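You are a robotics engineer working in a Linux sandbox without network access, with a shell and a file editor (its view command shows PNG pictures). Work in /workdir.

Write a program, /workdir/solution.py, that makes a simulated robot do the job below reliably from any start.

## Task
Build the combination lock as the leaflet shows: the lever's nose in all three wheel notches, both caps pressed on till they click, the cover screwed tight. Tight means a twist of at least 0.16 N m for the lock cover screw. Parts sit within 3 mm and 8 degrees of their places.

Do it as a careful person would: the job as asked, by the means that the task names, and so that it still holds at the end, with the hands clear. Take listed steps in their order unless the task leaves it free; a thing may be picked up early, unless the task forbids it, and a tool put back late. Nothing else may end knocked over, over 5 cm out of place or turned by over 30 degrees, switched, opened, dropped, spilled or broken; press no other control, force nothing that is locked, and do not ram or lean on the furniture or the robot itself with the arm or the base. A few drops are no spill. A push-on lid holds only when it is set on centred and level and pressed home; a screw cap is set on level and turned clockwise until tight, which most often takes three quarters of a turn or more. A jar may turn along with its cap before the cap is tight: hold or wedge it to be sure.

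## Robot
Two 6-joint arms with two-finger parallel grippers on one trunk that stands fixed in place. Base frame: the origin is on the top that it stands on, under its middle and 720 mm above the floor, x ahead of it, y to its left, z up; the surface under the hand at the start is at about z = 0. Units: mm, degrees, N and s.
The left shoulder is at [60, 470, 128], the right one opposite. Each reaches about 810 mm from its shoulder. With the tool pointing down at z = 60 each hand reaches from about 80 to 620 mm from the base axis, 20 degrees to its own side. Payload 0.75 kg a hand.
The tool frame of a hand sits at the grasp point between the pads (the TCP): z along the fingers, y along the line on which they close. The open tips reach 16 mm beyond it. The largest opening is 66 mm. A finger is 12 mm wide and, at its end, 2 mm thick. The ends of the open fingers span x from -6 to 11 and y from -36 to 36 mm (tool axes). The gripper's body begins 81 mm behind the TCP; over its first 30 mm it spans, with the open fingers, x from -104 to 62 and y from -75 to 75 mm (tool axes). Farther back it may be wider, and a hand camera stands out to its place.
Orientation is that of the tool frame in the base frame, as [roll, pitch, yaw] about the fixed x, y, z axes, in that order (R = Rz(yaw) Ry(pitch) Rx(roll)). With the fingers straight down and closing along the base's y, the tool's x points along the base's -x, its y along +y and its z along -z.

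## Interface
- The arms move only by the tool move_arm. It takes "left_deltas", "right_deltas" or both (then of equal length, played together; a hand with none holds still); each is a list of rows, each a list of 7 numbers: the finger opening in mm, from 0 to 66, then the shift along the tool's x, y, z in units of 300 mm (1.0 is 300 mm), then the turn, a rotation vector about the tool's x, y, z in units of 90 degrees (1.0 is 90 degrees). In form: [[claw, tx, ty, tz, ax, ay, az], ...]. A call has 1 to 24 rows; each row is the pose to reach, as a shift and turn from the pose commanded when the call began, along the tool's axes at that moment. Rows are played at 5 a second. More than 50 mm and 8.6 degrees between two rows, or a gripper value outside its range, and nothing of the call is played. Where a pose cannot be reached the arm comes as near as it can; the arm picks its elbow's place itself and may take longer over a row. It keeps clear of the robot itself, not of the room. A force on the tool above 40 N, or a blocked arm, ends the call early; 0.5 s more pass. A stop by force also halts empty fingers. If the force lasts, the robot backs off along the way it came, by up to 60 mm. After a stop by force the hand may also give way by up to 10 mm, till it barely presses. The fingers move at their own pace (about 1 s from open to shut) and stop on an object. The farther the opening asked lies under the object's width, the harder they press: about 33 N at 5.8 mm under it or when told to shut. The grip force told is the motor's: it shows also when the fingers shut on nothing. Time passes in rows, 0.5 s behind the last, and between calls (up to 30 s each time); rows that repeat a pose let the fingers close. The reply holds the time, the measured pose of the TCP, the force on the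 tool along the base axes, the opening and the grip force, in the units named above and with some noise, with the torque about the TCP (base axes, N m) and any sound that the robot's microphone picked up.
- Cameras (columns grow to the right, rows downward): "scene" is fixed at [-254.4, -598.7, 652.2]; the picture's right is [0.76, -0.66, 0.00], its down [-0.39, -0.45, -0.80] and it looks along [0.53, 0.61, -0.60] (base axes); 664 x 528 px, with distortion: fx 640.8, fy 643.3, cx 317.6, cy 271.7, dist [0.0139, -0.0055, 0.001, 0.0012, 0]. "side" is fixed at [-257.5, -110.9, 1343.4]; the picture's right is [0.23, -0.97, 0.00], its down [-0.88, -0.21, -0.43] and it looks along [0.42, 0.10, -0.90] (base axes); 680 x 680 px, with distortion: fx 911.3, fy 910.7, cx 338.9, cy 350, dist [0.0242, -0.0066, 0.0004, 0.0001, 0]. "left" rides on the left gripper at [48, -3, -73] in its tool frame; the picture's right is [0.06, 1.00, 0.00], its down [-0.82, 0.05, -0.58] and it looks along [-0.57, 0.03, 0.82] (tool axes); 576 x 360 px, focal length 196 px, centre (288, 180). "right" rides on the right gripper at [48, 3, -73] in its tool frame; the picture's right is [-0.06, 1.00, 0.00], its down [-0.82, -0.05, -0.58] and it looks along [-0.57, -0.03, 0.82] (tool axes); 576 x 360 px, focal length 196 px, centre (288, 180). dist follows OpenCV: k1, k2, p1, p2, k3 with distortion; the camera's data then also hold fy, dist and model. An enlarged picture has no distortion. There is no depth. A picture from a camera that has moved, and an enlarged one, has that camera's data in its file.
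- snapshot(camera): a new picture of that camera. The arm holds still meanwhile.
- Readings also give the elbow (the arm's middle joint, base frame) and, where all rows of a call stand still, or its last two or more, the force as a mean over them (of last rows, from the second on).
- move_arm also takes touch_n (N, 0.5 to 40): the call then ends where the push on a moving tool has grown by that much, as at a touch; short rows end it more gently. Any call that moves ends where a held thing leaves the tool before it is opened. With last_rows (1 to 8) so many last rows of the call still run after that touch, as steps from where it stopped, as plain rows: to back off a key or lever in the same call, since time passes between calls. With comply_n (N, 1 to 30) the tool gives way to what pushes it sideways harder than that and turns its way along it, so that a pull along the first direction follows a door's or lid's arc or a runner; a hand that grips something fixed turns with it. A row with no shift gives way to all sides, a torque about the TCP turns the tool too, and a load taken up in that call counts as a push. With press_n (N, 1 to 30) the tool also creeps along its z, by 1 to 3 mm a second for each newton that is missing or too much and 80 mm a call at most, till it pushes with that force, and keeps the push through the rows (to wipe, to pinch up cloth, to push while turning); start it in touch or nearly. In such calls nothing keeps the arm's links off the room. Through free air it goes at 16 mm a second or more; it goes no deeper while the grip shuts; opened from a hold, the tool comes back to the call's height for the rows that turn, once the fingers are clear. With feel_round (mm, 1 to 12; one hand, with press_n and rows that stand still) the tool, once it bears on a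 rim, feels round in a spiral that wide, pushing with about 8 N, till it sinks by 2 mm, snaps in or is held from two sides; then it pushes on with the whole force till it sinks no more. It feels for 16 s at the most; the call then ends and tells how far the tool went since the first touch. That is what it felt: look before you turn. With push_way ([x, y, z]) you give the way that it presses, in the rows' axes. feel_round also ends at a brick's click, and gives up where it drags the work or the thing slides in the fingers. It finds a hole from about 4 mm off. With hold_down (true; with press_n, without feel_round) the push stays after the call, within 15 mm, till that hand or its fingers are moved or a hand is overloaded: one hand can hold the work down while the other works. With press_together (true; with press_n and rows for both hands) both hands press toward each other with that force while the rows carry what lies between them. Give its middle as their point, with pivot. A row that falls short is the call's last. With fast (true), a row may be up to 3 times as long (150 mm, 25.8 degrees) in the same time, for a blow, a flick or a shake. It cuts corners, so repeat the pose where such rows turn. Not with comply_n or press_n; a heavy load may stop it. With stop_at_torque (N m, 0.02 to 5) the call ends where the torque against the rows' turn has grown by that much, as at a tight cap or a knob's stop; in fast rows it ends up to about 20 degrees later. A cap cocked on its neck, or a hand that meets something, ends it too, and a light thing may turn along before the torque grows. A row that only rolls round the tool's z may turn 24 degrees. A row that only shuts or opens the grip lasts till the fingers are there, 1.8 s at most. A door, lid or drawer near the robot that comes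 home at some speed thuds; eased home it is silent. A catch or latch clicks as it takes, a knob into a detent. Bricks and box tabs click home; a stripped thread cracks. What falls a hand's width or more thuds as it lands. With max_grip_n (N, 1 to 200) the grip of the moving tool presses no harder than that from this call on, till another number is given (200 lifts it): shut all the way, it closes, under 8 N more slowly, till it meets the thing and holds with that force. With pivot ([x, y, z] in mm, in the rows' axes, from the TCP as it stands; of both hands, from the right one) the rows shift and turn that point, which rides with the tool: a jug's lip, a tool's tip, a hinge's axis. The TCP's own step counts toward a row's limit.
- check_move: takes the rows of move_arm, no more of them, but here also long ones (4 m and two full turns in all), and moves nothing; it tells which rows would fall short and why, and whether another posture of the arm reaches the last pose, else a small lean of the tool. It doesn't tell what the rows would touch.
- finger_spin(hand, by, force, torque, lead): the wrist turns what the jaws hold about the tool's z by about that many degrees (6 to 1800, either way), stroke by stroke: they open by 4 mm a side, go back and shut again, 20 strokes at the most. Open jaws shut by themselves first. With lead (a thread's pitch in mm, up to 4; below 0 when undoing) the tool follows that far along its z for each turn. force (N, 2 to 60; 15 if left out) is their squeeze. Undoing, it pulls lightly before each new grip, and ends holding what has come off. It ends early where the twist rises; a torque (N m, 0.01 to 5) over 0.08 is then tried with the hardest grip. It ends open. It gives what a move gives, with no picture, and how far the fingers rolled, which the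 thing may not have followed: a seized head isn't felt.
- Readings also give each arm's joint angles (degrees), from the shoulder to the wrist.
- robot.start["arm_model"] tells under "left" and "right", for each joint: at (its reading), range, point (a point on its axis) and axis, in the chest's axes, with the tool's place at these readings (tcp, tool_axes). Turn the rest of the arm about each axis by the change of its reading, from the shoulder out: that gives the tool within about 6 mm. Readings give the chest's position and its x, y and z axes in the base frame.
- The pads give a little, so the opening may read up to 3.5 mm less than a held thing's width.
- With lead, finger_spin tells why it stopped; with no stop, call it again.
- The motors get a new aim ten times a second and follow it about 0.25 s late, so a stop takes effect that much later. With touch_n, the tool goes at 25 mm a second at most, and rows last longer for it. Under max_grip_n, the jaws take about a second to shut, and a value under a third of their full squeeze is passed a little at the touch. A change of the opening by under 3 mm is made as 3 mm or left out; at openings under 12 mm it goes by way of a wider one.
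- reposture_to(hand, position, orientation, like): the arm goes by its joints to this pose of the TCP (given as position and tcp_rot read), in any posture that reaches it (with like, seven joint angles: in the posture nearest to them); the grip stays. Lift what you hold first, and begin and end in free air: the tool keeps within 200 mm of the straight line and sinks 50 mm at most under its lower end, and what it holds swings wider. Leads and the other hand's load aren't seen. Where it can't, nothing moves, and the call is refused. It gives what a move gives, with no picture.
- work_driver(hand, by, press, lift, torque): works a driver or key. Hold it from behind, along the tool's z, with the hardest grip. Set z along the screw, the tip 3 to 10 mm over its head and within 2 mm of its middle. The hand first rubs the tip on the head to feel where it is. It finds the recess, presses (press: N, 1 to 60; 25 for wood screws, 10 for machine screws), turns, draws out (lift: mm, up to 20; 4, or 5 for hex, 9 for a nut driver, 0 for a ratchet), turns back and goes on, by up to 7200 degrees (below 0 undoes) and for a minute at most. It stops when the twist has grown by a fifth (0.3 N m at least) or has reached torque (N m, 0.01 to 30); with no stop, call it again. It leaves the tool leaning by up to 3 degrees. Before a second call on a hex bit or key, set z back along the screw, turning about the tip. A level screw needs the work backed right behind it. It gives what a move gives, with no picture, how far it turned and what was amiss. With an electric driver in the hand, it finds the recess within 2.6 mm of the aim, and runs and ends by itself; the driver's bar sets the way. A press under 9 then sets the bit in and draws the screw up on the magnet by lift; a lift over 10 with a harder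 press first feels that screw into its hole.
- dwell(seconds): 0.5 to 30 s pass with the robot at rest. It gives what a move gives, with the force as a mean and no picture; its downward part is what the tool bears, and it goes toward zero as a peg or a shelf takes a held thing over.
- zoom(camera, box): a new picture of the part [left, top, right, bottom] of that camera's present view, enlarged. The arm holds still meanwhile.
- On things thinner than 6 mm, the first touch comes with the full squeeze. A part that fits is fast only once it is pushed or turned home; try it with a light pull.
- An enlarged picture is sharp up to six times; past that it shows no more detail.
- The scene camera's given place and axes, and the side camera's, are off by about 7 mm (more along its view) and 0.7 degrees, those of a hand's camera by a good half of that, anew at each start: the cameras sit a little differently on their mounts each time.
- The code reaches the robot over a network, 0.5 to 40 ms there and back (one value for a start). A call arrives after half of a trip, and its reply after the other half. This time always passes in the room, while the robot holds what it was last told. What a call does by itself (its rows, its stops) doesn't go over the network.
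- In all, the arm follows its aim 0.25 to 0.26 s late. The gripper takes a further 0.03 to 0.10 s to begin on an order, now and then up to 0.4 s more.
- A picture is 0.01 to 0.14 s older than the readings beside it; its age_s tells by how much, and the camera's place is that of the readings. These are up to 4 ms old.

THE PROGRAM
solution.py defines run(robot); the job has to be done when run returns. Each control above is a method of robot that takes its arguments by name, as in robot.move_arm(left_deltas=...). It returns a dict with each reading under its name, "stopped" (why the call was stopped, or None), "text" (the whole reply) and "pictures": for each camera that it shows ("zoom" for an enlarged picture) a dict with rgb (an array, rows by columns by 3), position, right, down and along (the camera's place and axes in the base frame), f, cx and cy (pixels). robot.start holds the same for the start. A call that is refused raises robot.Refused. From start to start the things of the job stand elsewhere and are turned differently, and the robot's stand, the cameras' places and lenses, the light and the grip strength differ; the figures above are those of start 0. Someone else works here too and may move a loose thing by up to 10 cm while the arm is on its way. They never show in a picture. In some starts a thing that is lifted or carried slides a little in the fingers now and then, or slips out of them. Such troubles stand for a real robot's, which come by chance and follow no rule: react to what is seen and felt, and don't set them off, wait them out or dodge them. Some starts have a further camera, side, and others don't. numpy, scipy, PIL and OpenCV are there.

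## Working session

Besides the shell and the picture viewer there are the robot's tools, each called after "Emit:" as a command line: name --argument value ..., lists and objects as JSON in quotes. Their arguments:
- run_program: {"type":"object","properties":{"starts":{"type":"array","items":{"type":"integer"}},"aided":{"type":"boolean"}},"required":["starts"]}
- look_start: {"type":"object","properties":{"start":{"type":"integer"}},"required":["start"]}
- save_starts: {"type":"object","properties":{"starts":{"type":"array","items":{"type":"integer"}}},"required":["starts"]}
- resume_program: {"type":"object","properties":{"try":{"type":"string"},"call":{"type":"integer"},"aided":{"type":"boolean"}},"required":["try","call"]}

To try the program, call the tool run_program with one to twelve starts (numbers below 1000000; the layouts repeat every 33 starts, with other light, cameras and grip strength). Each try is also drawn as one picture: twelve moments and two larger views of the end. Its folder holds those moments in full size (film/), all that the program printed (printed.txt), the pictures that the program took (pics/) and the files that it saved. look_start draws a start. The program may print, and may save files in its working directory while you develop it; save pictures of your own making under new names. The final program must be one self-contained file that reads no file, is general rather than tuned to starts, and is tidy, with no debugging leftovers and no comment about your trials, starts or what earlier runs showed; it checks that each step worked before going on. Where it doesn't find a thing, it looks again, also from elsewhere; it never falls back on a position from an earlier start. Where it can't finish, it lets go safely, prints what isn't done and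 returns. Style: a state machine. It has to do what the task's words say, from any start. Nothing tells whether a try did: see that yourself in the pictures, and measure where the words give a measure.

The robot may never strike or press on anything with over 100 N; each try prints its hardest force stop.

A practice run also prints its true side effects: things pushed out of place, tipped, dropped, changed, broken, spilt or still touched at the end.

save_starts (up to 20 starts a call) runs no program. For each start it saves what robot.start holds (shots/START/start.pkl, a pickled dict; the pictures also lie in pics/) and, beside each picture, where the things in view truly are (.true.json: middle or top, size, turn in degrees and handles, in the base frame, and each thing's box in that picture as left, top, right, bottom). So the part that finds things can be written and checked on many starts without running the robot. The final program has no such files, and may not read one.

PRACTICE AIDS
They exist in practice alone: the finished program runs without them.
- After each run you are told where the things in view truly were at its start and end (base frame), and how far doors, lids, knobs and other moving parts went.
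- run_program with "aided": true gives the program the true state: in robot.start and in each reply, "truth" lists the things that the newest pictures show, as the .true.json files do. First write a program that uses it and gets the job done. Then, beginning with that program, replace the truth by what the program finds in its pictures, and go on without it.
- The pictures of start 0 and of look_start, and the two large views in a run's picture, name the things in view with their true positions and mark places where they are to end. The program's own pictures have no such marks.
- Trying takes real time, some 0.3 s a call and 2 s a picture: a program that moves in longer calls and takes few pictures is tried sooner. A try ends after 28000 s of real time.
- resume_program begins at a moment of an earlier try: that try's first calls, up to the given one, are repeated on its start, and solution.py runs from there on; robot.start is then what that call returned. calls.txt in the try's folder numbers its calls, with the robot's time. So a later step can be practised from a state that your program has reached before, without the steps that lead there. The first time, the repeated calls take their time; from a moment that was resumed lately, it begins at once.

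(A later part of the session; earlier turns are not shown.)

```bash
cd /workdir && cat src/00_head.py src/10_geometry.py src/20_arm.py
```

```text
"""Build the combination lock with a two-armed robot.

The arms first calibrate their joints and hand cameras on pictures of the bench and map it.
A state machine then takes the parts in the leaflet's order: find, pick, relay or stand up
where needed, fit, verify. Lengths are in mm, angles in degrees, poses are 4 x 4 matrices.
"""
from dataclasses import dataclass, field
from functools import cached_property, lru_cache
from itertools import product

import cv2
import numpy as np
from scipy import ndimage, sparse
from scipy.sparse.csgraph import connected_components
from scipy.spatial import ConvexHull
from scipy.spatial.transform import Rotation

X, Y, Z = 0, 1, 2
UP = np.array([0.0, 0.0, 1.0])


class Trouble(Exception):
    """A step did not work out."""


# ---------------------------------------------------------------- geometry

def rot(axis, degrees):
    """Turn about a coordinate axis; an array of angles gives an array of poses."""
    angle = np.radians(degrees)
    T = np.zeros(np.shape(angle) + (4, 4))
    i, j = (axis + 1) % 3, (axis + 2) % 3
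    T[..., axis, axis] = T[..., 3, 3] = 1
    T[..., i, i] = T[..., j, j] = np.cos(angle)
    T[..., j, i], T[..., i, j] = np.sin(angle), -np.sin(angle)
    return T


def shift(x=0.0, y=0.0, z=0.0):
    offset = np.stack(np.broadcast_arrays(x, y, z), -1)
    T = np.tile(np.eye(4), offset.shape[:-1] + (1, 1))
    T[..., :3, 3] = offset
    return T


def make_pose(position, matrix):
    T = shift(*position)
    T[:3, :3] = Rotation.from_matrix(matrix).as_matrix()
    return T


def small_pose(step):
    """Pose from a shift and a rotation vector."""
    return make_pose(step[:3], Rotation.from_rotvec(step[3:], degrees=True).as_matrix())


def pose_step(T):
    """Shift and rotation vector of a pose."""
    turn = Rotation.from_matrix(T[..., :3, :3]).as_rotvec(degrees=True)
    return np.concatenate([T[..., :3, 3], turn], -1)


def apply(T, points):
    return np.asarray(points) @ np.swapaxes(T[..., :3, :3], -1, -2) + T[..., None, :3, 3].reshape(
        T.shape[:-2] + (1,) * (np.ndim(points) - 1) + (3,))


def unit(vectors):
    return vectors / np.maximum(norm(vectors, axis=-1, keepdims=True), 1e-9)


def angle_between(a, b):
    return np.degrees(np.arccos(np.clip(np.sum(unit(a) * unit(b), -1), -1, 1)))


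def wrap(degrees):
    return (degrees + 180) % 360 - 180


def heading(vector):
    return np.degrees(np.arctan2(vector[..., Y], vector[..., X]))


def grid(*axes):
    """All combinations of the given values, one flat array for each axis."""
    return [a.ravel().astype(float) for a in np.meshgrid(*axes, indexing='ij')]


inv, norm = np.linalg.inv, np.linalg.norm
DOWN = rot(Y, 180)


# ---------------------------------------------------------------- arms

UPPER_ARM, FOREARM, HAND_LENGTH, ELBOW_CRANK = 305.9, 300.0, 199.74, 11.22
JOINT_LOW = np.array([-170, -100, 20, -110, 14, -170])
JOINT_HIGH = np.array([170, 66, 172, 110, 122, 170])
DEAD_BAND = np.array([0.3, 0.5, 0.5, 0.2, 0.2, 0.35])
RUN_UP = np.array([0.6, 0, 0, 1.0, 0, 1.0])
LINK_WEIGHTS = (1.06e-3, 0.7e-3, 1.2e-3)
ROW_TURN, MAX_ROWS, WIDE_OPEN = 6.0, 24, 66.0


class Link:
    """The robot's controls, with the newest readings kept."""

    def __init__(self, robot):
        self.robot, self.reading = robot, robot.start

    def call(self, control, **arguments):
        try:
            reply = getattr(self.robot, control)(**arguments)
        except self.robot.Refused as refusal:
            raise Trouble(f'{control} was refused: {refusal}') from refusal
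        if 'left_position' in reply:
            self.reading = reply
        return reply


class Arm:
    """One arm. Poses and joints are true ones, that is readings corrected by the calibration."""

    def __init__(self, link, side):
        self.link, self.side = link, side
        self.sign = -1 if side == 'left' else 1
        self.shoulder = np.array([60.0, -470.0 * self.sign, 128.0])
        self.offset = np.zeros(6)
        self.trim = np.zeros(6)
        self.opening = WIDE_OPEN
        self.command = self.read_joints()
        self.aim = self.command.copy()
        self.in_step = False
        picture = link.reading['pictures'][side]
        self.lens = np.array([picture['cx'], picture['cy'], picture['f']], float)
        self.frame = np.array(np.shape(picture['rgb'])[1::-1]) if 'rgb' in picture else np.array([576, 360])
        self.told_mount = inv(self.read_pose()) @ told_camera(picture)
        self.mount = self.told_mount.copy()

    def frames(self, joints):
        """Poses of the shoulder, the elbow, the wrist's three joints and the tool."""
        q = np.moveaxis(np.asarray(joints, float), -1, 0)
        waist = shift(*self.shoulder) @ rot(Z, self.sign * q[0])
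        elbow = waist @ rot(Y, q[1] + ELBOW_CRANK) @ shift(z=UPPER_ARM)
        wrist = elbow @ rot(Y, q[2] - 90 - ELBOW_CRANK) @ shift(x=FOREARM)
        hand = wrist @ rot(X, self.sign * q[3]) @ rot(Y, q[4]) @ rot(X, self.sign * q[5])
        return elbow, wrist, hand @ rot(Y, 90) @ shift(z=HAND_LENGTH)

    def forward(self, joints):
        return self.frames(joints)[-1]

    def inverse(self, T):
        """Joints for tool poses, elbow up; NaN where out of reach."""
        wrist = T[..., :3, 3] - HAND_LENGTH * T[..., :3, Z] - self.shoulder
        out, high = norm(wrist[..., :2], axis=-1), wrist[..., Z]
        span = np.hypot(out, high)
        cosine = (UPPER_ARM ** 2 + span ** 2 - FOREARM ** 2) / (2 * UPPER_ARM * span)
        lean = np.arctan2(out, high) - np.arccos(np.where(abs(cosine) < 1, cosine, np.nan))
        pitch = np.degrees(np.arctan2(UPPER_ARM * np.cos(lean) - high, out - UPPER_ARM * np.sin(lean)))
        W = rot(Y, -pitch) @ rot(Z, -heading(wrist)) @ T @ rot(Y, -90)
        second = np.degrees(lean) - ELBOW_CRANK
        return np.stack([self.sign * heading(wrist), second, pitch + 90 - second,
                         self.sign * np.degrees(np.arctan2(W[..., 1, 0], -W[..., 2, 0])),
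                         np.degrees(np.arccos(np.clip(W[..., 0, 0], -1, 1))),
                         self.sign * np.degrees(np.arctan2(W[..., 0, 1], W[..., 0, 2]))], -1)

    def read(self, name):
        return self.link.reading[f'{self.side}_{name}']

    def read_pose(self):
        turn = Rotation.from_euler('xyz', self.read('tcp_rot'), degrees=True)
        return make_pose(self.read('position'), turn.as_matrix())

    def read_joints(self):
        return self.inverse(self.read_pose())

    @property
    def joints(self):
        return self.read_joints() + self.offset

    @property
    def pose(self):
        return self.forward(self.joints)

    def command_for(self, joints):
        """The command under which the arm hangs at these joints."""
        nudged = joints + np.vstack([np.zeros(6), 0.1 * np.eye(6)])
        energy = sum(weight * frame[:, Z, 3] for weight, frame in zip(LINK_WEIGHTS, self.frames(nudged)))
        return joints - self.offset + self.trim + (energy[1:] - energy[0]) / np.radians(0.1)

    def send(self, commands, **options):
        """Play joint commands as rows; tells whether all of them were played."""
        for first in range(0, len(commands), MAX_ROWS):
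            chunk = np.array(commands[first:first + MAX_ROWS])
            steps = pose_step(inv(self.forward(self.command)) @ self.forward(chunk))
            rows = [[float(self.opening), *map(float, step / ([300] * 3 + [90] * 3))] for step in steps]
            reply = self.link.call('move_arm', **{f'{self.side}_deltas': rows}, **options)
            self.command = chunk[-1]
            if reply['stopped']:
                self.lose_step()
                return False
        return True

    def lose_step(self):
        """After a call that moved the command by itself, take the command to be where the arm is."""
        self.command, self.aim = self.read_joints(), self.joints
        self.in_step = False

    def regain_step(self):
        """In free air, give the arm an absolute command so that relative rows add up again."""
        self.aim, self.trim = self.joints, np.zeros(6)
        self.command = self.command_for(self.aim)
        T = self.forward(self.command)
        angles = Rotation.from_matrix(T[:3, :3]).as_euler('xyz', degrees=True)
        self.link.call('reposture_to', hand=self.side, position=T[:3, 3].tolist(),
                       orientation=angles.tolist(), like=np.insert(self.command, 2, 0).tolist())
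        self.in_step = True

    def between(self, path, speed):
        """Joints along a path of waypoints, at most `speed` mm or a row's turn apart."""
        fine = np.vstack([np.linspace(a, b, 8, endpoint=False) for a, b in zip(path, path[1:])] + [path[-1]])
        poses = self.forward(fine)
        steps = pose_step(inv(poses[:-1]) @ poses[1:])
        effort = np.maximum(norm(steps[:, :3], axis=1) / speed, norm(steps[:, 3:], axis=1) / ROW_TURN)
        clock = np.r_[0, np.cumsum(effort + 1e-9)]
        ticks = np.linspace(0, clock[-1], int(np.ceil(clock[-1])) + 1)[1:]
        return np.array([np.interp(ticks, clock, joint) for joint in fine.T]).T

    def follow(self, *legs, **options):
        """Play legs of (waypoints, speed), leading each moving joint by its friction."""
        commands, drive = [], np.zeros(6)
        for waypoints, speed in legs:
            if np.isnan(waypoints).any():
                raise Trouble('a pose is out of reach')
            for aim in self.between(np.vstack([self.aim, waypoints]), speed):
                drive, self.aim = np.clip(drive + (aim - self.aim) / 0.1, -1, 1), aim
                commands.append(self.command_for(aim) + DEAD_BAND * drive)
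        return self.send(commands + commands[-1:], **options)

    def straight(self, start, end):
        """Waypoints on the line between two poses."""
        step = pose_step(inv(start) @ end)
        count = int(norm(step[:3]) / 12) + 1
        return self.inverse(np.array([start @ small_pose(step * k / count) for k in range(1, count + 1)]))

    def go(self, T, speed=15.0, **options):
        return self.follow((self.straight(self.forward(self.aim), T), speed), **options)

    def come_down(self, T, clear=0.0, speed=5.0):
        """Come down onto a pose, each joint from the same side every time and in line from `clear` above it."""
        above, in_line = shift(z=clear + 14) @ T, shift(z=clear) @ T
        approach = self.straight(self.forward(self.aim), above)
        run_up = approach[-1:] - RUN_UP
        descent = np.vstack([self.straight(above, in_line), self.straight(in_line, T)])
        return self.follow((approach, 18), (run_up, 18), (descent, speed))

    def learn_trim(self, gain):
        self.trim -= np.clip(gain * (self.joints - self.aim), -1, 1)

    def land(self, T, tolerance, clear=0.0, tries=4):
        """Come down onto a pose in free air, again and again until it is met."""
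        for attempt in range(tries):
            if not self.come_down(T, clear):
                raise Trouble('the arm met something on its way down')
            error = self.pose[:3, 3] - T[:3, 3]
            note('  land', error, (self.joints - self.aim)) #dev
            self.learn_trim(0.5 if attempt else 0.8)
            if norm(error * (1, 1, 0.7)) < tolerance:
                break
        return error

    def grip(self, opening):
        """Work the fingers on the spot; gives the opening they reach."""
        self.opening = float(np.clip(opening, 0, WIDE_OPEN))
        self.send([self.command] * 2)
        return self.read('grip_width')


def told_camera(picture):
    return make_pose(picture['position'], np.array([picture['right'], picture['down'], picture['along']]).T)
```

```bash
cd /workdir && cat src/30_camera.py src/40_shape.py
```

```text
# ---------------------------------------------------------------- cameras and their calibration

class View:
    """A hand camera's picture and the true pose it was taken from."""

    def __init__(self, arm, picture):
        self.arm, self.rgb = arm, np.asarray(picture['rgb'], np.uint8)
        self.focal = float(picture['f'])
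        self.centre = np.array([picture['cx'], picture['cy']]) - 0.5
        self.size = np.array(self.rgb.shape[1::-1])
        self.told_joints = arm.inverse(told_camera(picture) @ inv(arm.told_mount))
        self.width = arm.read('grip_width')
        self.correction = np.eye(4)
        self.update()

    def update(self):
        self.pose = self.arm.forward(self.told_joints + self.arm.offset) @ self.arm.mount @ self.correction
        self.tool = self.pose @ inv(self.arm.mount)
        self.eye = self.pose[:3, 3]

    def project(self, points):
        """Pixels and depths of points."""
        local = (points - self.eye) @ self.pose[:3, :3]
        depth = np.maximum(local[..., 2:], 1e-3)
        return self.focal * local[..., :2] / depth + self.centre, depth[..., 0]

    def inside(self, pixels, margin=2):
        return np.all((pixels >= margin) & (pixels < self.size - 1 - margin), -1)

    def on_plane(self, pixel, height):
        ray = self.pose[:3, :3] @ np.append((np.asarray(pixel) - self.centre) / self.focal, 1)
        return self.eye + ray * (height - self.eye[Z]) / ray[Z]

    def homography(self, corner, cell, height):
        """From a level grid (rows along x, columns along y) to pixels."""
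        plane = np.array([[0, cell, corner[X]], [cell, 0, corner[Y]], [0, 0, height]], float)
        plane[:, 2] -= self.eye
        lens = np.array([[self.focal, 0, self.centre[0]], [0, self.focal, self.centre[1]], [0, 0, 1]])
        return lens @ self.pose[:3, :3].T @ plane

    def from_above(self, image, corner, cell, shape, height):
        """An image of this view laid onto a level grid."""
        return cv2.warpPerspective(image, self.homography(corner, cell, height), shape[::-1],
                                   flags=cv2.INTER_LINEAR | cv2.WARP_INVERSE_MAP)


def take_view(arm, points=None):
    """A picture from a hand's camera, enlarged round the given points."""
    if points is None:
        return View(arm, arm.link.call('snapshot', camera=arm.side)['pictures'][arm.side])
    local = apply(inv(arm.pose @ arm.mount), points)
    pixels = np.clip(arm.lens[:2] + arm.lens[2] * local[:, :2] / np.maximum(local[:, 2:], 1), 0, arm.frame)
    size = arm.frame * np.clip(np.ceil(72 * (np.ptp(pixels, axis=0) / arm.frame).max()) / 72, 1 / 6, 1)
    corner = np.clip(np.rint((pixels.min(0) + pixels.max(0) - size) / 2), 0, arm.frame - size)
    box = np.rint(np.r_[corner, corner + size]).astype(int).tolist()
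    return View(arm, arm.link.call('zoom', camera=arm.side, box=box)['pictures']['zoom'])


def bench_features(view, cell=0.7, size=720):
    """Upright SIFT features of a view laid onto the bench: pixels, places and descriptors."""
    corner = view.on_plane(view.size / 2, 0)[:2] - cell * size / 2
    grey = cv2.cvtColor(view.rgb, cv2.COLOR_RGB2GRAY).astype(np.float32)
    grey = np.clip(120 * (grey / np.median(grey)) ** 0.6, 1, 255)
    flat = view.from_above(grey, corner, cell, (size, size), 5).astype(np.uint8)
    sift = cv2.SIFT_create(1300, contrastThreshold=0.008)
    found = sift.detect(flat, cv2.erode((flat > 0).astype(np.uint8), np.ones((15, 15))))
    keys = list({key.pt: key for key in found}.values())
    for key in keys:
        key.angle = 0
    keys, descriptors = sift.compute(flat, keys)
    if len(keys) < 12:
        return np.zeros((0, 2)), np.zeros((0, 2)), np.zeros((0, 128), np.float32)
    spots = np.array([key.pt for key in keys]) - 0.25
    places = corner + cell * spots[:, ::-1]
    pixels, _ = view.project(np.c_[places, np.full(len(places), 5)])
    return pixels, places, np.sqrt(descriptors / descriptors.sum(1, keepdims=True))


def match_features(first, second, reach=75):
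    """Index pairs of the features that two views share."""
    (_, here, mine), (_, there, yours) = first, second
    if min(len(here), len(there)) < 12 or norm(here.mean(0) - there.mean(0)) > 330:
        return np.zeros((0, 2), int)
    likeness = mine @ yours.T
    for axis in (X, Y):
        likeness *= abs(here[:, axis, None].astype(np.float32) - there[:, axis].astype(np.float32)) < reach
    rows, best = np.arange(len(here)), likeness.argmax(1)
    top, mutual = likeness[rows, best], likeness.argmax(0)[best] == rows
    likeness[rows, best] = 0
    good = rows[mutual & (top > 0.88) & (1 - top < 0.7 * (1 - likeness.max(1)))]
    if len(good) >= 12:
        _, agree = cv2.findHomography(here[good], there[best[good]], cv2.RANSAC, 4.0)
        if agree is not None and agree.sum() >= 12:
            return np.c_[good, best[good]][agree.ravel() > 0]
    return np.zeros((0, 2), int)


def feature_tracks(views):
    """Landmarks seen three times or more: for each sighting its view, landmark and pixel; their places."""
    features = [bench_features(view) for view in views]
    first = np.cumsum([0] + [len(f[0]) for f in features])
    pairs = np.vstack([match_features(features[i], features[j]) + first[[i, j]]
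                       for i in range(len(views)) for j in range(i)])
    graph = sparse.coo_matrix((np.ones(len(pairs)), pairs.T), shape=(first[-1], first[-1]))
    label = connected_components(graph, directed=False)[1]
    keep = np.bincount(label)[label] >= 3
    if keep.sum() < 300:
        raise Trouble('the pictures of the bench do not overlap')
    landmark = np.unique(label[keep], return_inverse=True)[1]
    pixels, places = (np.vstack([f[k] for f in features])[keep] for k in (0, 1))
    points = np.zeros((landmark.max() + 1, 3))
    points[landmark, :2] = places
    return np.repeat(np.arange(len(views)), np.diff(first))[keep], landmark, pixels, points


def camera_slopes(view):
    """How the camera moves, in its own axes, with the six joint offsets and with its mount."""
    joints = view.told_joints + view.arm.offset + 0.01 * np.eye(6)
    moved = view.arm.forward(joints) @ view.arm.mount @ view.correction
    return np.c_[100 * pose_step(inv(view.pose) @ moved).T, np.eye(6)]


def adjust_bundle(arms, views, tracks, tolerances, mount_spread):
    """Fit joint offsets, camera mounts and landmarks to the sightings; gives the median error in pixels."""
    seen_in, landmark, pixels, points = tracks
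    mounts = [arm.mount for arm in arms]
    count, rows = len(views), np.repeat(np.arange(2 * len(pixels)), 9)
    columns = np.c_[6 * seen_in[:, None] + np.arange(6), 6 * count + 3 * landmark[:, None] + np.arange(3)]
    spread = np.r_[np.tile([3.0] * 6 + [mount_spread] * 3 + [0.4] * 3, len(arms)),
                   np.tile([0.3] * 3 + [0.06] * 3, count)]
    stiffness = (0.4 / spread) ** 2
    focal = np.array([view.focal for view in views])[seen_in, None]
    centre = np.array([view.centre for view in views])[seen_in]
    for tolerance in tolerances:
        poses = np.array([view.pose for view in views])[seen_in]
        local = np.einsum('nji,nj->ni', poses[:, :3, :3], points[landmark] - poses[:, :3, 3])
        error = pixels - centre - focal * local[:, :2] / local[:, 2:]
        weight = 1 / np.sqrt(1 + (error ** 2).sum(1) / tolerance ** 2)
        slope = np.zeros((len(local), 2, 3))
        slope[:, 0, 0] = slope[:, 1, 1] = focal[:, 0] / local[:, 2]
        slope[:, :, 2] = -focal * local[:, :2] / local[:, 2:] ** 2
        slope *= weight[:, None, None]
        blocks = np.concatenate([-slope, np.radians(np.cross(slope, local[:, None])),
                                 np.einsum('nak,njk->naj', slope, poses[:, :3, :3])], 2)
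        jacobian = sparse.csr_matrix((blocks.ravel(), (rows, np.repeat(columns, 2, 0).ravel())))
        on_bench = np.zeros_like(points) + 1e-5
        on_bench[:, Z] += 0.1 / tolerance ** 2 / (1 + (points[:, Z] / (2 * tolerance)) ** 2) ** 2
        normal = (jacobian.T @ jacobian + sparse.diags(np.r_[np.zeros(6 * count), on_bench.ravel()])).tocsr()
        pull = jacobian.T @ (error * weight[:, None]).ravel()
        pull[6 * count + Z::3] -= on_bench[:, Z] * points[:, Z]
        cameras, marks = slice(6 * count), slice(6 * count, None)
        loose = normal[marks, marks].tobsr((3, 3))
        loose.data[:] = inv(loose.data)
        coupling = normal[cameras, marks]
        reduced = normal[cameras, cameras].toarray() - (coupling @ loose @ coupling.T).toarray()
        chain = np.c_[np.zeros((6 * count, 12 * len(arms))), np.eye(6 * count)]
        for i, view in enumerate(views):
            k = arms.index(view.arm)
            chain[6 * i:6 * i + 6, 12 * k:12 * k + 12] = camera_slopes(view)
        now = np.concatenate([np.r_[arm.offset, pose_step(inv(mount) @ arm.mount)] for arm, mount in zip(arms, mounts)]
                             + [pose_step(view.correction) for view in views])
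        step = np.linalg.solve(chain.T @ reduced @ chain + np.diag(stiffness),
                               chain.T @ (pull[cameras] - coupling @ (loose @ pull[marks])) - stiffness * now)
        points += np.clip(loose @ (pull[marks] - coupling.T @ (chain @ step)), -40, 40).reshape(-1, 3)
        for arm, change in zip(arms, step[:12 * len(arms)].reshape(-1, 12)):
            arm.offset, arm.aim = arm.offset + change[:6], arm.aim + change[:6]
            arm.mount = arm.mount @ small_pose(change[6:])
        for view, change in zip(views, step[12 * len(arms):].reshape(-1, 6)):
            view.correction = view.correction @ small_pose(change)
            view.update()
    return float(np.median(norm(error, axis=1)))


# ---------------------------------------------------------------- shapes and how they are fitted to pictures

class Shape:
    """A rigid thing as convex solids, fixed edges and round walls whose outline depends on the view."""

    def __init__(self, spacing):
        self.spacing, self.edges, self.walls, self.solids = spacing, [], [], []

    def along(self, length):
        count = int(np.clip(np.ceil(length / self.spacing), 2, 48))
        return (np.arange(count)[:, None] + 0.5) / count

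    def lines(self, *corners):
        for a, b in zip(np.array(corners, float), np.array(corners[1:], float)):
            points = a + self.along(norm(b - a)) * (b - a)
            self.edges.append(np.c_[points, np.tile(unit(b - a), (len(points), 1))])
        return self

    def ring(self, radius, z, at=(0, 0), gap=0.0):
        """A level circle, open by `gap` degrees to either side of the x axis."""
        angle = np.radians(gap + (360 - 2 * gap) * self.along(max(2 * np.pi * radius, 16 * self.spacing)))
        cos, sin, zero = np.cos(angle), np.sin(angle), 0 * angle
        self.edges.append(np.c_[at[0] + radius * cos, at[1] + radius * sin, z + zero, -sin, cos, zero])
        return self

    def box(self, xs, ys, zs, rounding=0.0):
        """A block; rounded edges show a little inside its corners."""
        low, high = np.array([xs, ys, zs], float).T + [[0.3 * rounding], [-0.3 * rounding]]
        self.solids.append(np.array(list(product(*zip(low, high)))))
        for axis, corner in product(range(3), self.solids[-1]):
            if corner[axis] == low[axis]:
                step = np.eye(3)[axis]
                self.lines(corner + rounding * step, corner + (high[axis] - low[axis] - rounding) * step)
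        return self

    def lathe(self, *profile, at=(0, 0), gap=0.0):
        """A round body through (radius, height) points, from the bottom up."""
        around = np.radians(np.arange(0, 360, 22.5))
        rims = [np.c_[at[0] + r * np.cos(around), at[1] + r * np.sin(around), z + 0 * around] for r, z in profile]
        self.solids.append(np.vstack(rims))
        for (r0, z0), (r1, z1) in zip(profile, profile[1:]):
            for t in self.along(np.hypot(r1 - r0, z1 - z0))[:, 0]:
                self.walls.append([*at, r0 + t * (r1 - r0), z0 + t * (z1 - z0), (r1 - r0) / (z1 - z0)])
        for radius, z in profile:
            self.ring(radius, z, at, gap)
        return self

    @cached_property
    def corners(self):
        return np.vstack(self.solids)

    @cached_property
    def middle(self):
        return (self.corners.min(0) + self.corners.max(0)) / 2

    @cached_property
    def radius(self):
        return norm(self.corners - self.middle, axis=1).max()

    @cached_property
    def faces(self):
        return [np.unique(ConvexHull(solid).equations.round(4), axis=0) for solid in self.solids]

    def outline(self, eye):
        """Points and directions of all edges as seen from `eye`, hidden ones included."""
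        edges = list(self.edges)
        if self.walls:
            x, y, radius, z, slope = np.array(self.walls).T
            cosine = (radius + slope * (eye[Z] - z)) / np.hypot(eye[X] - x, eye[Y] - y)
            seen = abs(cosine) < 0.97
            for side in (-1, 1):
                angle = np.arctan2(eye[Y] - y, eye[X] - x) + side * np.arccos(np.clip(cosine, -1, 1))
                cos, sin = np.cos(angle), np.sin(angle)
                edges.append(np.c_[x + radius * cos, y + radius * sin, z, slope * cos, slope * sin, 1 + 0 * z][seen])
        edges = np.vstack(edges)
        return edges[:, :3], unit(edges[:, 3:])

    def hides(self, points, eye, margin):
        """Which points the solids, grown by `margin`, hide from `eye`."""
        hidden = np.zeros(len(points), bool)
        for faces in self.faces:
            start = faces[:, :3] @ points.T + faces[:, 3:] - margin
            rise = faces[:, :3] @ eye[:, None] + faces[:, 3:] - margin - start
            cross = -start / np.where(rise == 0, 1e-9, rise)
            enter = np.where(rise < 0, cross, 0).max(0)
            hidden |= np.maximum(enter, 0) < np.where(rise >= 0, cross, 1).min(0)
        return hidden


FINGER_SECTIONS = np.array([  # z, x from, x to, inner face, outer face
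    [15.8, -1.1, 8.8, -0.3, 1.1], [-25, -16.5, 16.5, 4.0, 19.5], [-52, -27, 27, 7.0, 27], [-72, -27, 27, 7.0, 27]])
FINGER_TIP, PAD_MIDDLE = 15.8, 3.5
HOUSING = [((-22, 22), (-73, 73), (-102, -72)), ((-118, -56), (-32, 32), (-142, -89)),
           ((38, 63), (-22, 22), (-96, -70)), ((-56, 40), (-38, 38), (-215, -80))]


def finger_corners(width, side):
    return np.array([[[x, side * (width / 2 + y), z] for x, y in ((x0, y0), (x1, y0), (x1, y1), (x0, y1))]
                     for z, x0, x1, y0, y1 in FINGER_SECTIONS])


@lru_cache(maxsize=None)
def finger_shape(width):
    shape = Shape(1.5)
    for side in (-1, 1):
        sections = finger_corners(width, side)
        shape.solids += [np.vstack(sections[:2]), np.vstack(sections[1:])]
        shape.lines(*sections[0], sections[0, 0])
        for tip, knuckle in zip(*sections[:2]):
            shape.lines(tip, knuckle)
    return shape


def seen_edges(shape, pose, view, others=()):
    """The edge samples of a placed shape that a view shows: points, pixels, normals and pixels per mm."""
    eye = apply(inv(pose), view.eye)
    points, tangents = shape.outline(eye)
    keep = view.inside(view.project(apply(pose, points))[0], 4)
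    keep[keep] = ~shape.hides(points[keep], eye, -0.08)
    points, tangents = apply(pose, points[keep]), tangents[keep] @ pose[:3, :3].T
    keep = np.ones(len(points), bool)
    for other, place in [*others, (finger_shape(round(view.width, 1)), view.tool)]:
        if other is not shape:
            keep[keep] = ~other.hides(apply(inv(place), points[keep]), apply(inv(place), view.eye), 0.4)
    pixels, depth = view.project(points[keep])
    along = view.project(points[keep] + 0.1 * tangents[keep])[0] - pixels
    return points[keep], pixels, unit(along)[:, ::-1] * [1, -1], view.focal / depth


@lru_cache(maxsize=12)
def log_picture(view, level):
    if level:
        return cv2.pyrDown(log_picture(view, level - 1))
    return cv2.GaussianBlur(np.log(view.rgb.astype(np.float32) + 15), (0, 0), 0.8)


def sample(image, pixels):
    flat = pixels.reshape(len(pixels), -1, 2).astype(np.float32)
    values = cv2.remap(image, flat, None, cv2.INTER_LINEAR, borderMode=cv2.BORDER_REPLICATE)
    return values.reshape(pixels.shape[:-1] + image.shape[2:])


def edge_strength(across, along):
    """0 to 1, from the changes of log colour across and along an expected edge."""
    contrast = np.maximum(np.sqrt(np.maximum((across ** 2).sum(-1) - 3 * (along ** 2).sum(-1), 0)) - 0.015, 0)
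    return contrast / (contrast + 0.1)


def find_edges(view, pixels, normals, reach):
    """Offsets along the normals to edges within about `reach` pixels, and how strong these are."""
    level = int(np.clip(np.ceil(np.log2(np.median(reach) / 3.2)), 0, 4))
    taps = np.arange(-10, 11)
    tangents = normals[:, ::-1] * [-1, 1]
    spots = (pixels[:, None, None] / 2 ** level + taps[:, None, None] * normals[:, None, None]
             + np.array([-1, 0, 1])[:, None] * tangents[:, None, None])
    strip = sample(log_picture(view, level), spots)
    strength = edge_strength((strip[:, 2:] - strip[:, :-2]).mean(2), strip[:, 1:-1, 2] - strip[:, 1:-1, 0])
    before, peak, after = strength[:, :-2], strength[:, 1:-1], strength[:, 2:]
    offset = (taps[2:-2] + (before - after) / np.minimum(2 * (before + after - 2 * peak), -1e-6)) * 2 ** level
    weight = np.where((peak > before) & (peak >= after), peak * np.exp(-0.5 * (offset / reach[:, None]) ** 2), 0)
    return (weight ** 2 * offset).sum(1) / ((weight ** 2).sum(1) + 1e-9), weight.max(1)


@dataclass
class Fit:
    pose: np.ndarray
    score: float = 0.0
    seen: int = 0


def fit(shape, pose, views, spread, reach, axes=np.eye(4), others=(), slack=0.3):
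    """Fit a shape's pose to the edges in some views.

    `spread` is how far each shift and turn along `axes` may go, `reach` how far off the edges may be
    at first, and `slack` how far the views may disagree. The score is the share of edges found.
    """
    frame = make_pose(apply(pose, shape.middle), axes[:3, :3])
    state = np.zeros(6 + 2 * len(views))
    stiffness = 1 / np.r_[spread, np.full(2 * len(views), slack if len(views) > 1 else 1e-3)] ** 2
    for blur in np.geomspace(reach, 0.3, 4 + int(2 * np.log2(max(reach / 0.3, 1)))).tolist() + [0.3]:
        placed = frame @ small_pose(state[:6]) @ inv(frame) @ pose
        normal, pull, found = np.diag(stiffness), -stiffness * state, []
        for i, view in enumerate(views):
            points, pixels, normals, scale = seen_edges(shape, placed, view, others)
            if len(points) < 6:
                continue
            drift = slice(6 + 2 * i, 8 + 2 * i)
            width = np.hypot(blur * scale, 0.8)
            offset, strength = find_edges(view, pixels + scale[:, None] * state[drift], normals, width)
            lean = ((pixels - view.centre) * normals).sum(1) / view.focal
            push = np.c_[normals, -lean] @ view.pose[:3, :3].T @ frame[:3, :3]
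            slopes = np.zeros((len(points), len(state)))
            slopes[:, :3], slopes[:, drift] = push, normals
            slopes[:, 3:6] = np.radians(np.cross(apply(inv(frame), points) - state[:3], push))
            weight = strength * (scale / width) ** 2 * min(1.0, 60 / len(points))
            normal += slopes.T @ (weight[:, None] * slopes)
            pull += slopes.T @ (weight * offset / scale)
            found.append(strength)
        state += np.linalg.solve(normal, pull)
    found = np.concatenate(found + [np.zeros(1)])
    return Fit(frame @ small_pose(state[:6]) @ inv(frame) @ pose, float(found.mean()), len(found) - 1)


def centre_on_fingers(arm, views):
    """Correct the place of a hand camera by where it sees its own fingertips."""
    own = [view for view in views if view.arm is arm]
    fits = [fit(finger_shape(round(view.width, 1)), view.tool, [view], [2] * 3 + [0.01] * 3, 2.0) for view in own]
    error = np.median([apply(inv(view.tool), found.pose[:3, 3]) for view, found in zip(own, fits)], 0)
    arm.mount = shift(*-error) @ arm.mount
    for view in own:
        view.update()


def calibrate(arms, views):
    """Find the joint offsets and camera mounts; gives the median error in pixels."""
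    tracks = feature_tracks(views)
    adjust_bundle(arms, views, tracks, np.geomspace(40, 0.6, 13).tolist() + [0.6] * 5, 6.0)
    for arm in arms:
        centre_on_fingers(arm, views)
    return adjust_bundle(arms, views, tracks, [2, 1, 0.6, 0.6, 0.6, 0.6], 0.1)
```

```bash
cd /workdir && cat src/50_parts.py src/60_space.py
```

```text
# ---------------------------------------------------------------- the lock and its parts
# The lock's frame stands on the bench under the main post, its x axis towards the bolt's end.

PILLARS, THIN_PIN, BOLT_PIN, LEVER_PIN = ((76, -31), (-34, 32)), (36, 31), (72, 0), (46.5, 0)


def base_shape():
    shape = Shape(2.5).box((-73, 117), (-60, 60), (0, 21.8), 1.5).box((-43, 87), (-42, 42), (21, 28), 1.5)
    shape.lathe((11, 28), (11, 33)).lathe((6, 33), (6, 73.5), (4.5, 75))
    shape.lathe((3, 28), (3, 53), (2, 54), at=THIN_PIN).lathe((3.5, 28), (3.5, 39), (2.5, 40), at=BOLT_PIN)
    for place in PILLARS:
        shape.lathe((6.9, 28), (6.9, 80.5), at=place).ring(3, 80.5, place)
    return shape.box((58, 84), (12.5, 17.5), (28, 33.5), 1).box((58, 84), (-17.5, -12.5), (28, 33.5), 1)


def wheel_shape():
    shape = Shape(1.5).lathe((27, 0), (27, 5), gap=9.6).ring(14.2, 5).ring(6.45, 5)
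    return shape.lines((26.6, 4.5, 5), (19, 4.5, 5), (19, -4.5, 5), (26.6, -4.5, 5))


def cap_shape(radius):
    return Shape(0.8).lathe((radius, 0), (radius, 10.6), (radius - 1.2, 12.3)).ring(radius, 7.6)


def bolt_shape():
    shape = Shape(1.5).box((-15.5, 28.5), (-12, 12), (0, 17.5), 1).box((-36.3, -15), (-12, 12), (0, 4.5), 1)
    return shape.lathe((3.5, 4.5), (3.5, 35.3), (2.5, 36.3), at=(-25.5, 0)).ring(4.8, 17.5)


def lever_shape():
    shape = Shape(1.0).box((-8.9, 8.9), (-8.9, 8.9), (0, 23), 1).box((8, 26), (-3, 3), (0, 23), 1)
    return shape.ring(4.2, 23).ring(4.2, 0)


def cover_shape():
    shape = Shape(3.0).box((-69, 69), (-46, 46), (0, 62), 2).lathe((14.1, 62), (14.1, 78)).ring(3.5, 78)
    for x, y in PILLARS:
        shape.ring(3.4, 62, (x - 22, y))
    return shape


BASE, WHEEL, BOLT, LEVER, COVER = base_shape(), wheel_shape(), bolt_shape(), lever_shape(), cover_shape()
POST_CAP, LEVER_CAP = cap_shape(10.5), cap_shape(8.0)
SPACER = Shape(1.0).lathe((12.4, 0), (12.4, 4)).ring(7.0, 4)
DISC = Shape(1.2).lathe((17.6, 0), (17.6, 5.5), (17, 6)).ring(6.6, 6)
SPRING = Shape(0.8).lathe((6.05, 0), (6.05, 16)).ring(3.6, 16).ring(3.6, 0)
PLUNGER = Shape(0.8).lathe((6.8, 0), (6.8, 18.7), (4, 21.8)).ring(6.8, 11.2)
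SCREW = Shape(0.6).lathe((2, -12), (3, -10.5), (3, 0)).lathe((5.5, 0), (5.5, 3), (4.3, 4.1))


def grips(point, width, depths, turns=(0, 180), tilts=range(-180, 180, 5), across=(PAD_MIDDLE,)):
    """Tool poses that pinch a part at `point`, the tips `depths` beyond it; with their widths and costs."""
    turn, tilt, depth, x = grid(turns, tilts, depths, across)
    poses = shift(*point) @ rot(Z, turn) @ rot(Y, tilt) @ DOWN @ shift(-x, 0, depth - FINGER_TIP)
    return poses, np.full(len(poses), width), 0.25 * (max(depths) - depth) + 0.1 * abs(x - PAD_MIDDLE)


class Kind:
    """A kind of part: its shape, the turns that leave it the same, how it can lie and be held."""

    def __init__(self, shape, holds, rests=(0,), round_=True, reversible=False):
        self.shape, self.round = shape, round_
        self.grips, self.widths, self.costs = (np.concatenate(column) for column in zip(*holds))
        self.spins = rot(Z, np.arange(0.0, 360, 15 if round_ else 360))
        if reversible:
            self.spins = np.vstack([self.spins, shift(z=2 * shape.middle[Z]) @ rot(X, 180) @ self.spins])
        self.rests = [self.grounded(turn if np.ndim(turn) else rot(Y, turn)) for turn in rests]

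    def grounded(self, turn):
        """The pose with this turn that has its middle over the origin and touches the plane z = 0."""
        centred = turn @ shift(*-self.shape.middle)
        return shift(z=-apply(centred, self.shape.corners)[:, Z].min()) @ centred


RIM_TURNS = [turn for turn in range(0, 360, 10) if 25 < (turn + 90) % 180 < 155]
wheel = Kind(WHEEL, [grips((0, 0, 2.5), 54, (7.5, 4.5, 1.9), RIM_TURNS, (-20, -10, 0, 10, 20))], round_=False)
spacer = Kind(SPACER, [grips((0, 0, 2), 24.8, (7, 4, 1.5), (0,), (-20, -10, 0, 10, 20))], reversible=True)
disc = Kind(DISC, [grips((0, 0, 3), 35.2, (7.5, 4.5, 2.4), (0,), (-20, -10, 0, 10, 20))])
post_cap = Kind(POST_CAP, [grips((0, 0, 6.5), 21, (4.5, 2.5), (0,))], (0, 90, 180))
lever_cap = Kind(LEVER_CAP, [grips((0, 0, 6.5), 16, (4.5, 2.5), (0,))], (0, 90, 180))
spring = Kind(SPRING, [grips((0, 0, 9), 12.1, (6.5, 4, 2), (0,))], (0, 90), reversible=True)
plunger = Kind(PLUNGER, [grips((0, 0, 11), 13.6, (7, 4, 2), (0,))], (0, 90, 180))
screw = Kind(SCREW, [grips((0, 0, 1.5), 11, (3.5, 2.5), (0,), across=(2, PAD_MIDDLE, 5.5))], (76, 180))
bolt = Kind(BOLT, [grips((x, 0, 12), 24, (4,)) for x in (0, 10, 16, 22)], round_=False)
lever = Kind(LEVER, [grips((0, 0, 13), 17.8, (7, 3)), grips((8.5, 0, 11.5), 35, (3,), (90, 270))],
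             (0, rot(X, 90), -90), round_=False, reversible=True)
cover = Kind(COVER, [grips((0, 0, 70), 28.2, (6,), range(0, 360, 15), (-10, 0, 10))], round_=False)


@dataclass(eq=False)
class Part:
    name: str
    kind: Kind
    seat: np.ndarray            # its place in the lock's frame
    mouth: float                # the height at which it first meets what it goes onto
    drop: float = 0.0           # how far above the seat it may be let go
    pose: np.ndarray = None
    fitted: bool = False

    @property
    def shape(self):
        return self.kind.shape

    @property
    def placed(self):
        return self.shape, self.pose

    @property
    def target(self):
        return shift(z=self.drop) @ self.seat

    @property
    def entry(self):
        return self.mouth - self.seat[Z, 3]


def leaflet():
    """The parts in the order in which they go in."""
    parts = []
    for level, metal in enumerate(('brass', 'steel', 'copper')):
        parts += [Part(f'{metal} wheel', wheel, shift(z=33 + 9 * level), 75, 3),
                  Part(f'spacer {level + 1}', spacer, shift(z=38 + 9 * level), 75, 8)]
    return parts + [
        Part('drive disc', disc, shift(z=60), 75, 3),
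        Part('post cap', post_cap, shift(z=66.5), 75),
        Part('bolt', bolt, shift(*BOLT_PIN, 28), 40),
        Part('lever', lever, shift(*LEVER_PIN, 32.5) @ rot(Z, 180), 64.3),
        Part('lever cap', lever_cap, shift(*LEVER_PIN, 56), 64.3),
        Part('spring', spring, shift(*THIN_PIN, 28), 54, 10),
        Part('plunger', plunger, shift(*THIN_PIN, 44), 54),
        Part('cover', cover, shift(22, 0, 22), 81),
        *[Part(f'screw {k + 1}', screw, shift(*place, 92), 96) for k, place in enumerate(PILLARS)]]


# ---------------------------------------------------------------- free space and planning in it

CELL, MAP_CORNER, MAP_SHAPE = 1.5, np.array([-150.0, -570.0]), (560, 880)
LEVELS = np.r_[0:30:2, 30:102:3, 102:200:12, 230, 600]
HOVER, MOVE_COST = 45.0, 3.0


def map_cells(points):
    cells = np.clip(np.rint((points[..., :2] - MAP_CORNER) / CELL), 0, np.subtract(MAP_SHAPE, 1)).astype(int)
    return cells[..., 0], cells[..., 1]


def draw_solids(placed):
    """A height map of (shape, pose) pairs."""
    height = np.zeros(MAP_SHAPE, np.float32)
    solids = [apply(pose, solid) for shape, pose in placed for solid in shape.solids]
    for solid in sorted(solids, key=lambda corners: corners[:, Z].max()):
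        outline = cv2.convexHull(np.rint(16 * (solid[:, 1::-1] - MAP_CORNER[::-1]) / CELL).astype(np.int32))
        cv2.fillConvexPoly(height, outline, float(solid[:, Z].max()), shift=4)
    return height


def lattice(near, far, counts):
    """Points that fill the block between two four-cornered sections."""
    u, v, w = (t[:, None] for t in grid(*[np.linspace(0, 1, count) for count in counts]))
    a, b, c, d = near[:, None] * (1 - w) + far[:, None] * w
    return (a * (1 - u) + b * u) * (1 - v) + (d * (1 - u) + c * u) * v


@lru_cache(maxsize=None)
def hand_points(opening):
    blocks = []
    for side in (-1, 1):
        tip, knuckle, root, _ = finger_corners(opening, side)
        blocks += [lattice(tip, knuckle, (4, 2, 10)), lattice(knuckle, root, (5, 3, 4))]
    for spans in HOUSING:
        blocks.append(np.transpose(grid(*[np.linspace(a, b, int((b - a) / 22) + 2) for a, b in spans])))
    return np.vstack(blocks)


class Space:
    """Where things stand, as heights and as the room to the side at each level."""

    def __init__(self, ground, placed):
        self.height = np.maximum(ground, draw_solids(placed))
        self.rooms = np.array([np.minimum(4 * CELL * cv2.distanceTransform(
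            (self.height <= level).astype(np.uint8), cv2.DIST_L2, 5), 255).astype(np.uint8) for level in LEVELS])

    def room(self, points, below=0.0):
        """How far points, lowered by `below`, are from the nearest thing beside them."""
        cells, z = map_cells(points), points[..., Z] - below
        level = np.minimum(np.searchsorted(LEVELS, z), len(LEVELS) - 1)
        return np.where(z >= self.height[cells], self.rooms[level, *cells] / 4, 0)

    def crowding(self, tools, points, margin=0.0):
        """0 where points that ride with the tool have ample room, up to 1 where little; inf where they hit."""
        back = np.maximum(FINGER_TIP - points[:, Z], 0)
        spare = self.room(apply(tools, points), 0.3 + 0.05 * back + margin) - (0.5 + 0.05 * back + margin)
        tight = np.clip(1 - spare / (4 + 0.08 * back), 0, None).max(-1)
        return np.where(tight < 1, tight ** 2, np.inf)

    def posture_cost(self, arm, tools):
        """How awkward tool poses are for an arm; inf where it cannot take them."""
        joints = np.nan_to_num(arm.inverse(tools), nan=999)
        slack = np.minimum(joints - JOINT_LOW, JOINT_HIGH - joints)
        cost = (2 * np.clip(1 - slack / 30, 0, 1) ** 2 + (joints * [0, 0, 0, 1 / 120, 0, 1 / 250]) ** 2).sum(-1)
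        elbow_room = self.room(arm.frames(joints)[0][..., :3, 3])
        return np.where((slack.min(-1) > 0) & (elbow_room > 40), cost, np.inf)

    def hand_cost(self, arm, tools, openings):
        """The cost of bringing an open hand down to each of some tool poses."""
        cost = np.maximum(self.posture_cost(arm, tools), self.posture_cost(arm, shift(z=HOVER + 15) @ tools))
        for opening in set(openings):
            rows = np.flatnonzero((openings == opening) & np.isfinite(cost))
            for chunk in np.array_split(rows, len(rows) // 500 + 1):
                cost[chunk] += 4 * self.crowding(tools[chunk], hand_points(opening))
        return cost

    def clearings(self, count):
        """Level, open spots between the arms where a part can be set down."""
        x, y = grid(np.arange(90, 400, 10), np.arange(-160, 260, 10))
        cells = map_cells(np.c_[x, y])
        spots = np.c_[x, y, self.height[cells]]
        level = (ndimage.minimum_filter(self.height, 41)[cells] > spots[:, Z] - 1) & (spots[:, Z] < 15)
        room = np.minimum(self.room(spots, -2), 60) + 0.5 * self.room(spots, -40)
        worth = np.where(level & (self.room(spots, -2) > 28), room - 0.3 * norm(spots[:, :2] - (130, 10), axis=1), -1e9)
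        chosen = []
        while len(chosen) < count and worth.max() > -1e9:
            chosen.append(spots[worth.argmax()])
            worth[norm(spots - chosen[-1], axis=1) < 50] = -1e9
        return chosen

    def route(self, arm, goal, points):
        """Waypoints to the joints `goal` that keep the hand's and its load's points clear, as low as may be."""
        ends = arm.forward(np.array([arm.aim, goal]))
        middle = arm.inverse(shift(300, -150 * arm.sign, 220) @ DOWN)
        for margin, via, height in product((14, 4), ([], [middle]), (0, 70, 110, 150, 190, 230)):
            first, last = (raised(arm, end, height) for end in ends)
            path = np.array([arm.aim, first, *via, last, goal])
            if np.isnan(path).any():
                continue
            tools = arm.forward(arm.between(path, 15))
            away = norm(tools[:, None, :2, 3] - ends[:, :2, 3], axis=-1).min(1)
            margins = np.minimum(margin, 0.4 * away)[:, None]
            if np.isfinite(self.crowding(tools, points, margins) + self.posture_cost(arm, tools)).all():
                return path[1:]
        raise Trouble('there is no clear way')


def raised(arm, T, height):
    """Joints for a pose lifted to at least `height`, drawn in if the arm is too short."""
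    if T[Z, 3] >= height:
        return arm.inverse(T)
    T = shift(z=height - T[Z, 3]) @ T
    wrist = apply(T, (0, 0, -HAND_LENGTH)) - arm.shoulder
    excess = max(norm(wrist[:2]) - np.sqrt(595 ** 2 - wrist[Z] ** 2), 0)
    return arm.inverse(shift(*-excess * unit(wrist[:2])) @ T)


def jaw_opening(width):
    return np.minimum(np.ceil(width + 10), WIDE_OPEN)


@dataclass
class Move:
    """One pick and place: the part's pose at both ends and the tool's pose on the part."""
    arm: Arm
    start: np.ndarray
    goal: np.ndarray
    grip: np.ndarray
    width: float
    final: bool
    cost: float


def grip_costs(space, arm, kind, poses, tilt_scale):
    """For each pose of a part and each grip the least cost, and the spin of the part that gives it."""
    turned = poses[:, None] @ kind.spins
    tilt = np.degrees(np.arccos(np.clip(-turned[..., Z, :3] @ kind.grips[:, :3, Z].T, -1, 1)))
    roll = np.degrees(np.arcsin(np.clip(turned[..., Z, :3] @ kind.grips[:, :3, Y].T, -1, 1)))
    least_roll = abs(roll).min((1, 2), keepdims=True)
    pose, spin, grip = index = np.nonzero((tilt < 58) & (abs(roll) < least_roll + 8))
    cost = np.full(tilt.shape, np.inf)
    cost[index] = (space.hand_cost(arm, turned[pose, spin] @ kind.grips[grip], jaw_opening(kind.widths[grip]))
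                   + (tilt[index] / tilt_scale) ** 2 + (roll[index] / 15) ** 2 + kind.costs[grip])
    return cost.min(1), cost.argmin(1)


def plan_move(space, arms, kind, pose, seat, spots):
    """The first move of the cheapest chain that takes a part to its seat, setting it down at `spots` if need be."""
    stations = [shift(*spot) @ rot(Z, turn) @ rest for spot in spots for rest in kind.rests
                for turn in range(0, 360, 360 if kind.round and abs(rest[Z, Z]) > 0.999 else 30)]
    poses = np.array([pose, *stations, seat])
    tables = []
    for arm in arms:
        loose, seated = grip_costs(space, arm, kind, poses[:-1], 35), grip_costs(space, arm, kind, poses[-1:], 14)
        tables.append([np.vstack(pair) for pair in zip(loose, seated)])
    cost, spin = map(np.array, zip(*tables))
    to_go = np.r_[np.full(len(poses) - 1, np.inf), 0]
    for _ in range(4):
        onward = cost + to_go[:, None]
        total = MOVE_COST + cost + onward.min(1, keepdims=True)
        to_go[1:-1] = total.min((0, 2))[1:-1]
    a, g = np.unravel_index(total[:, 0].argmin(), total[:, 0].shape)
    goal = onward[a, :, g].argmin()
    return Move(arms[a], poses[0] @ kind.spins[spin[a, 0, g]], poses[goal] @ kind.spins[spin[a, goal, g]],
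                kind.grips[g], kind.widths[g], goal == len(poses) - 1, total[a, 0, g])
```

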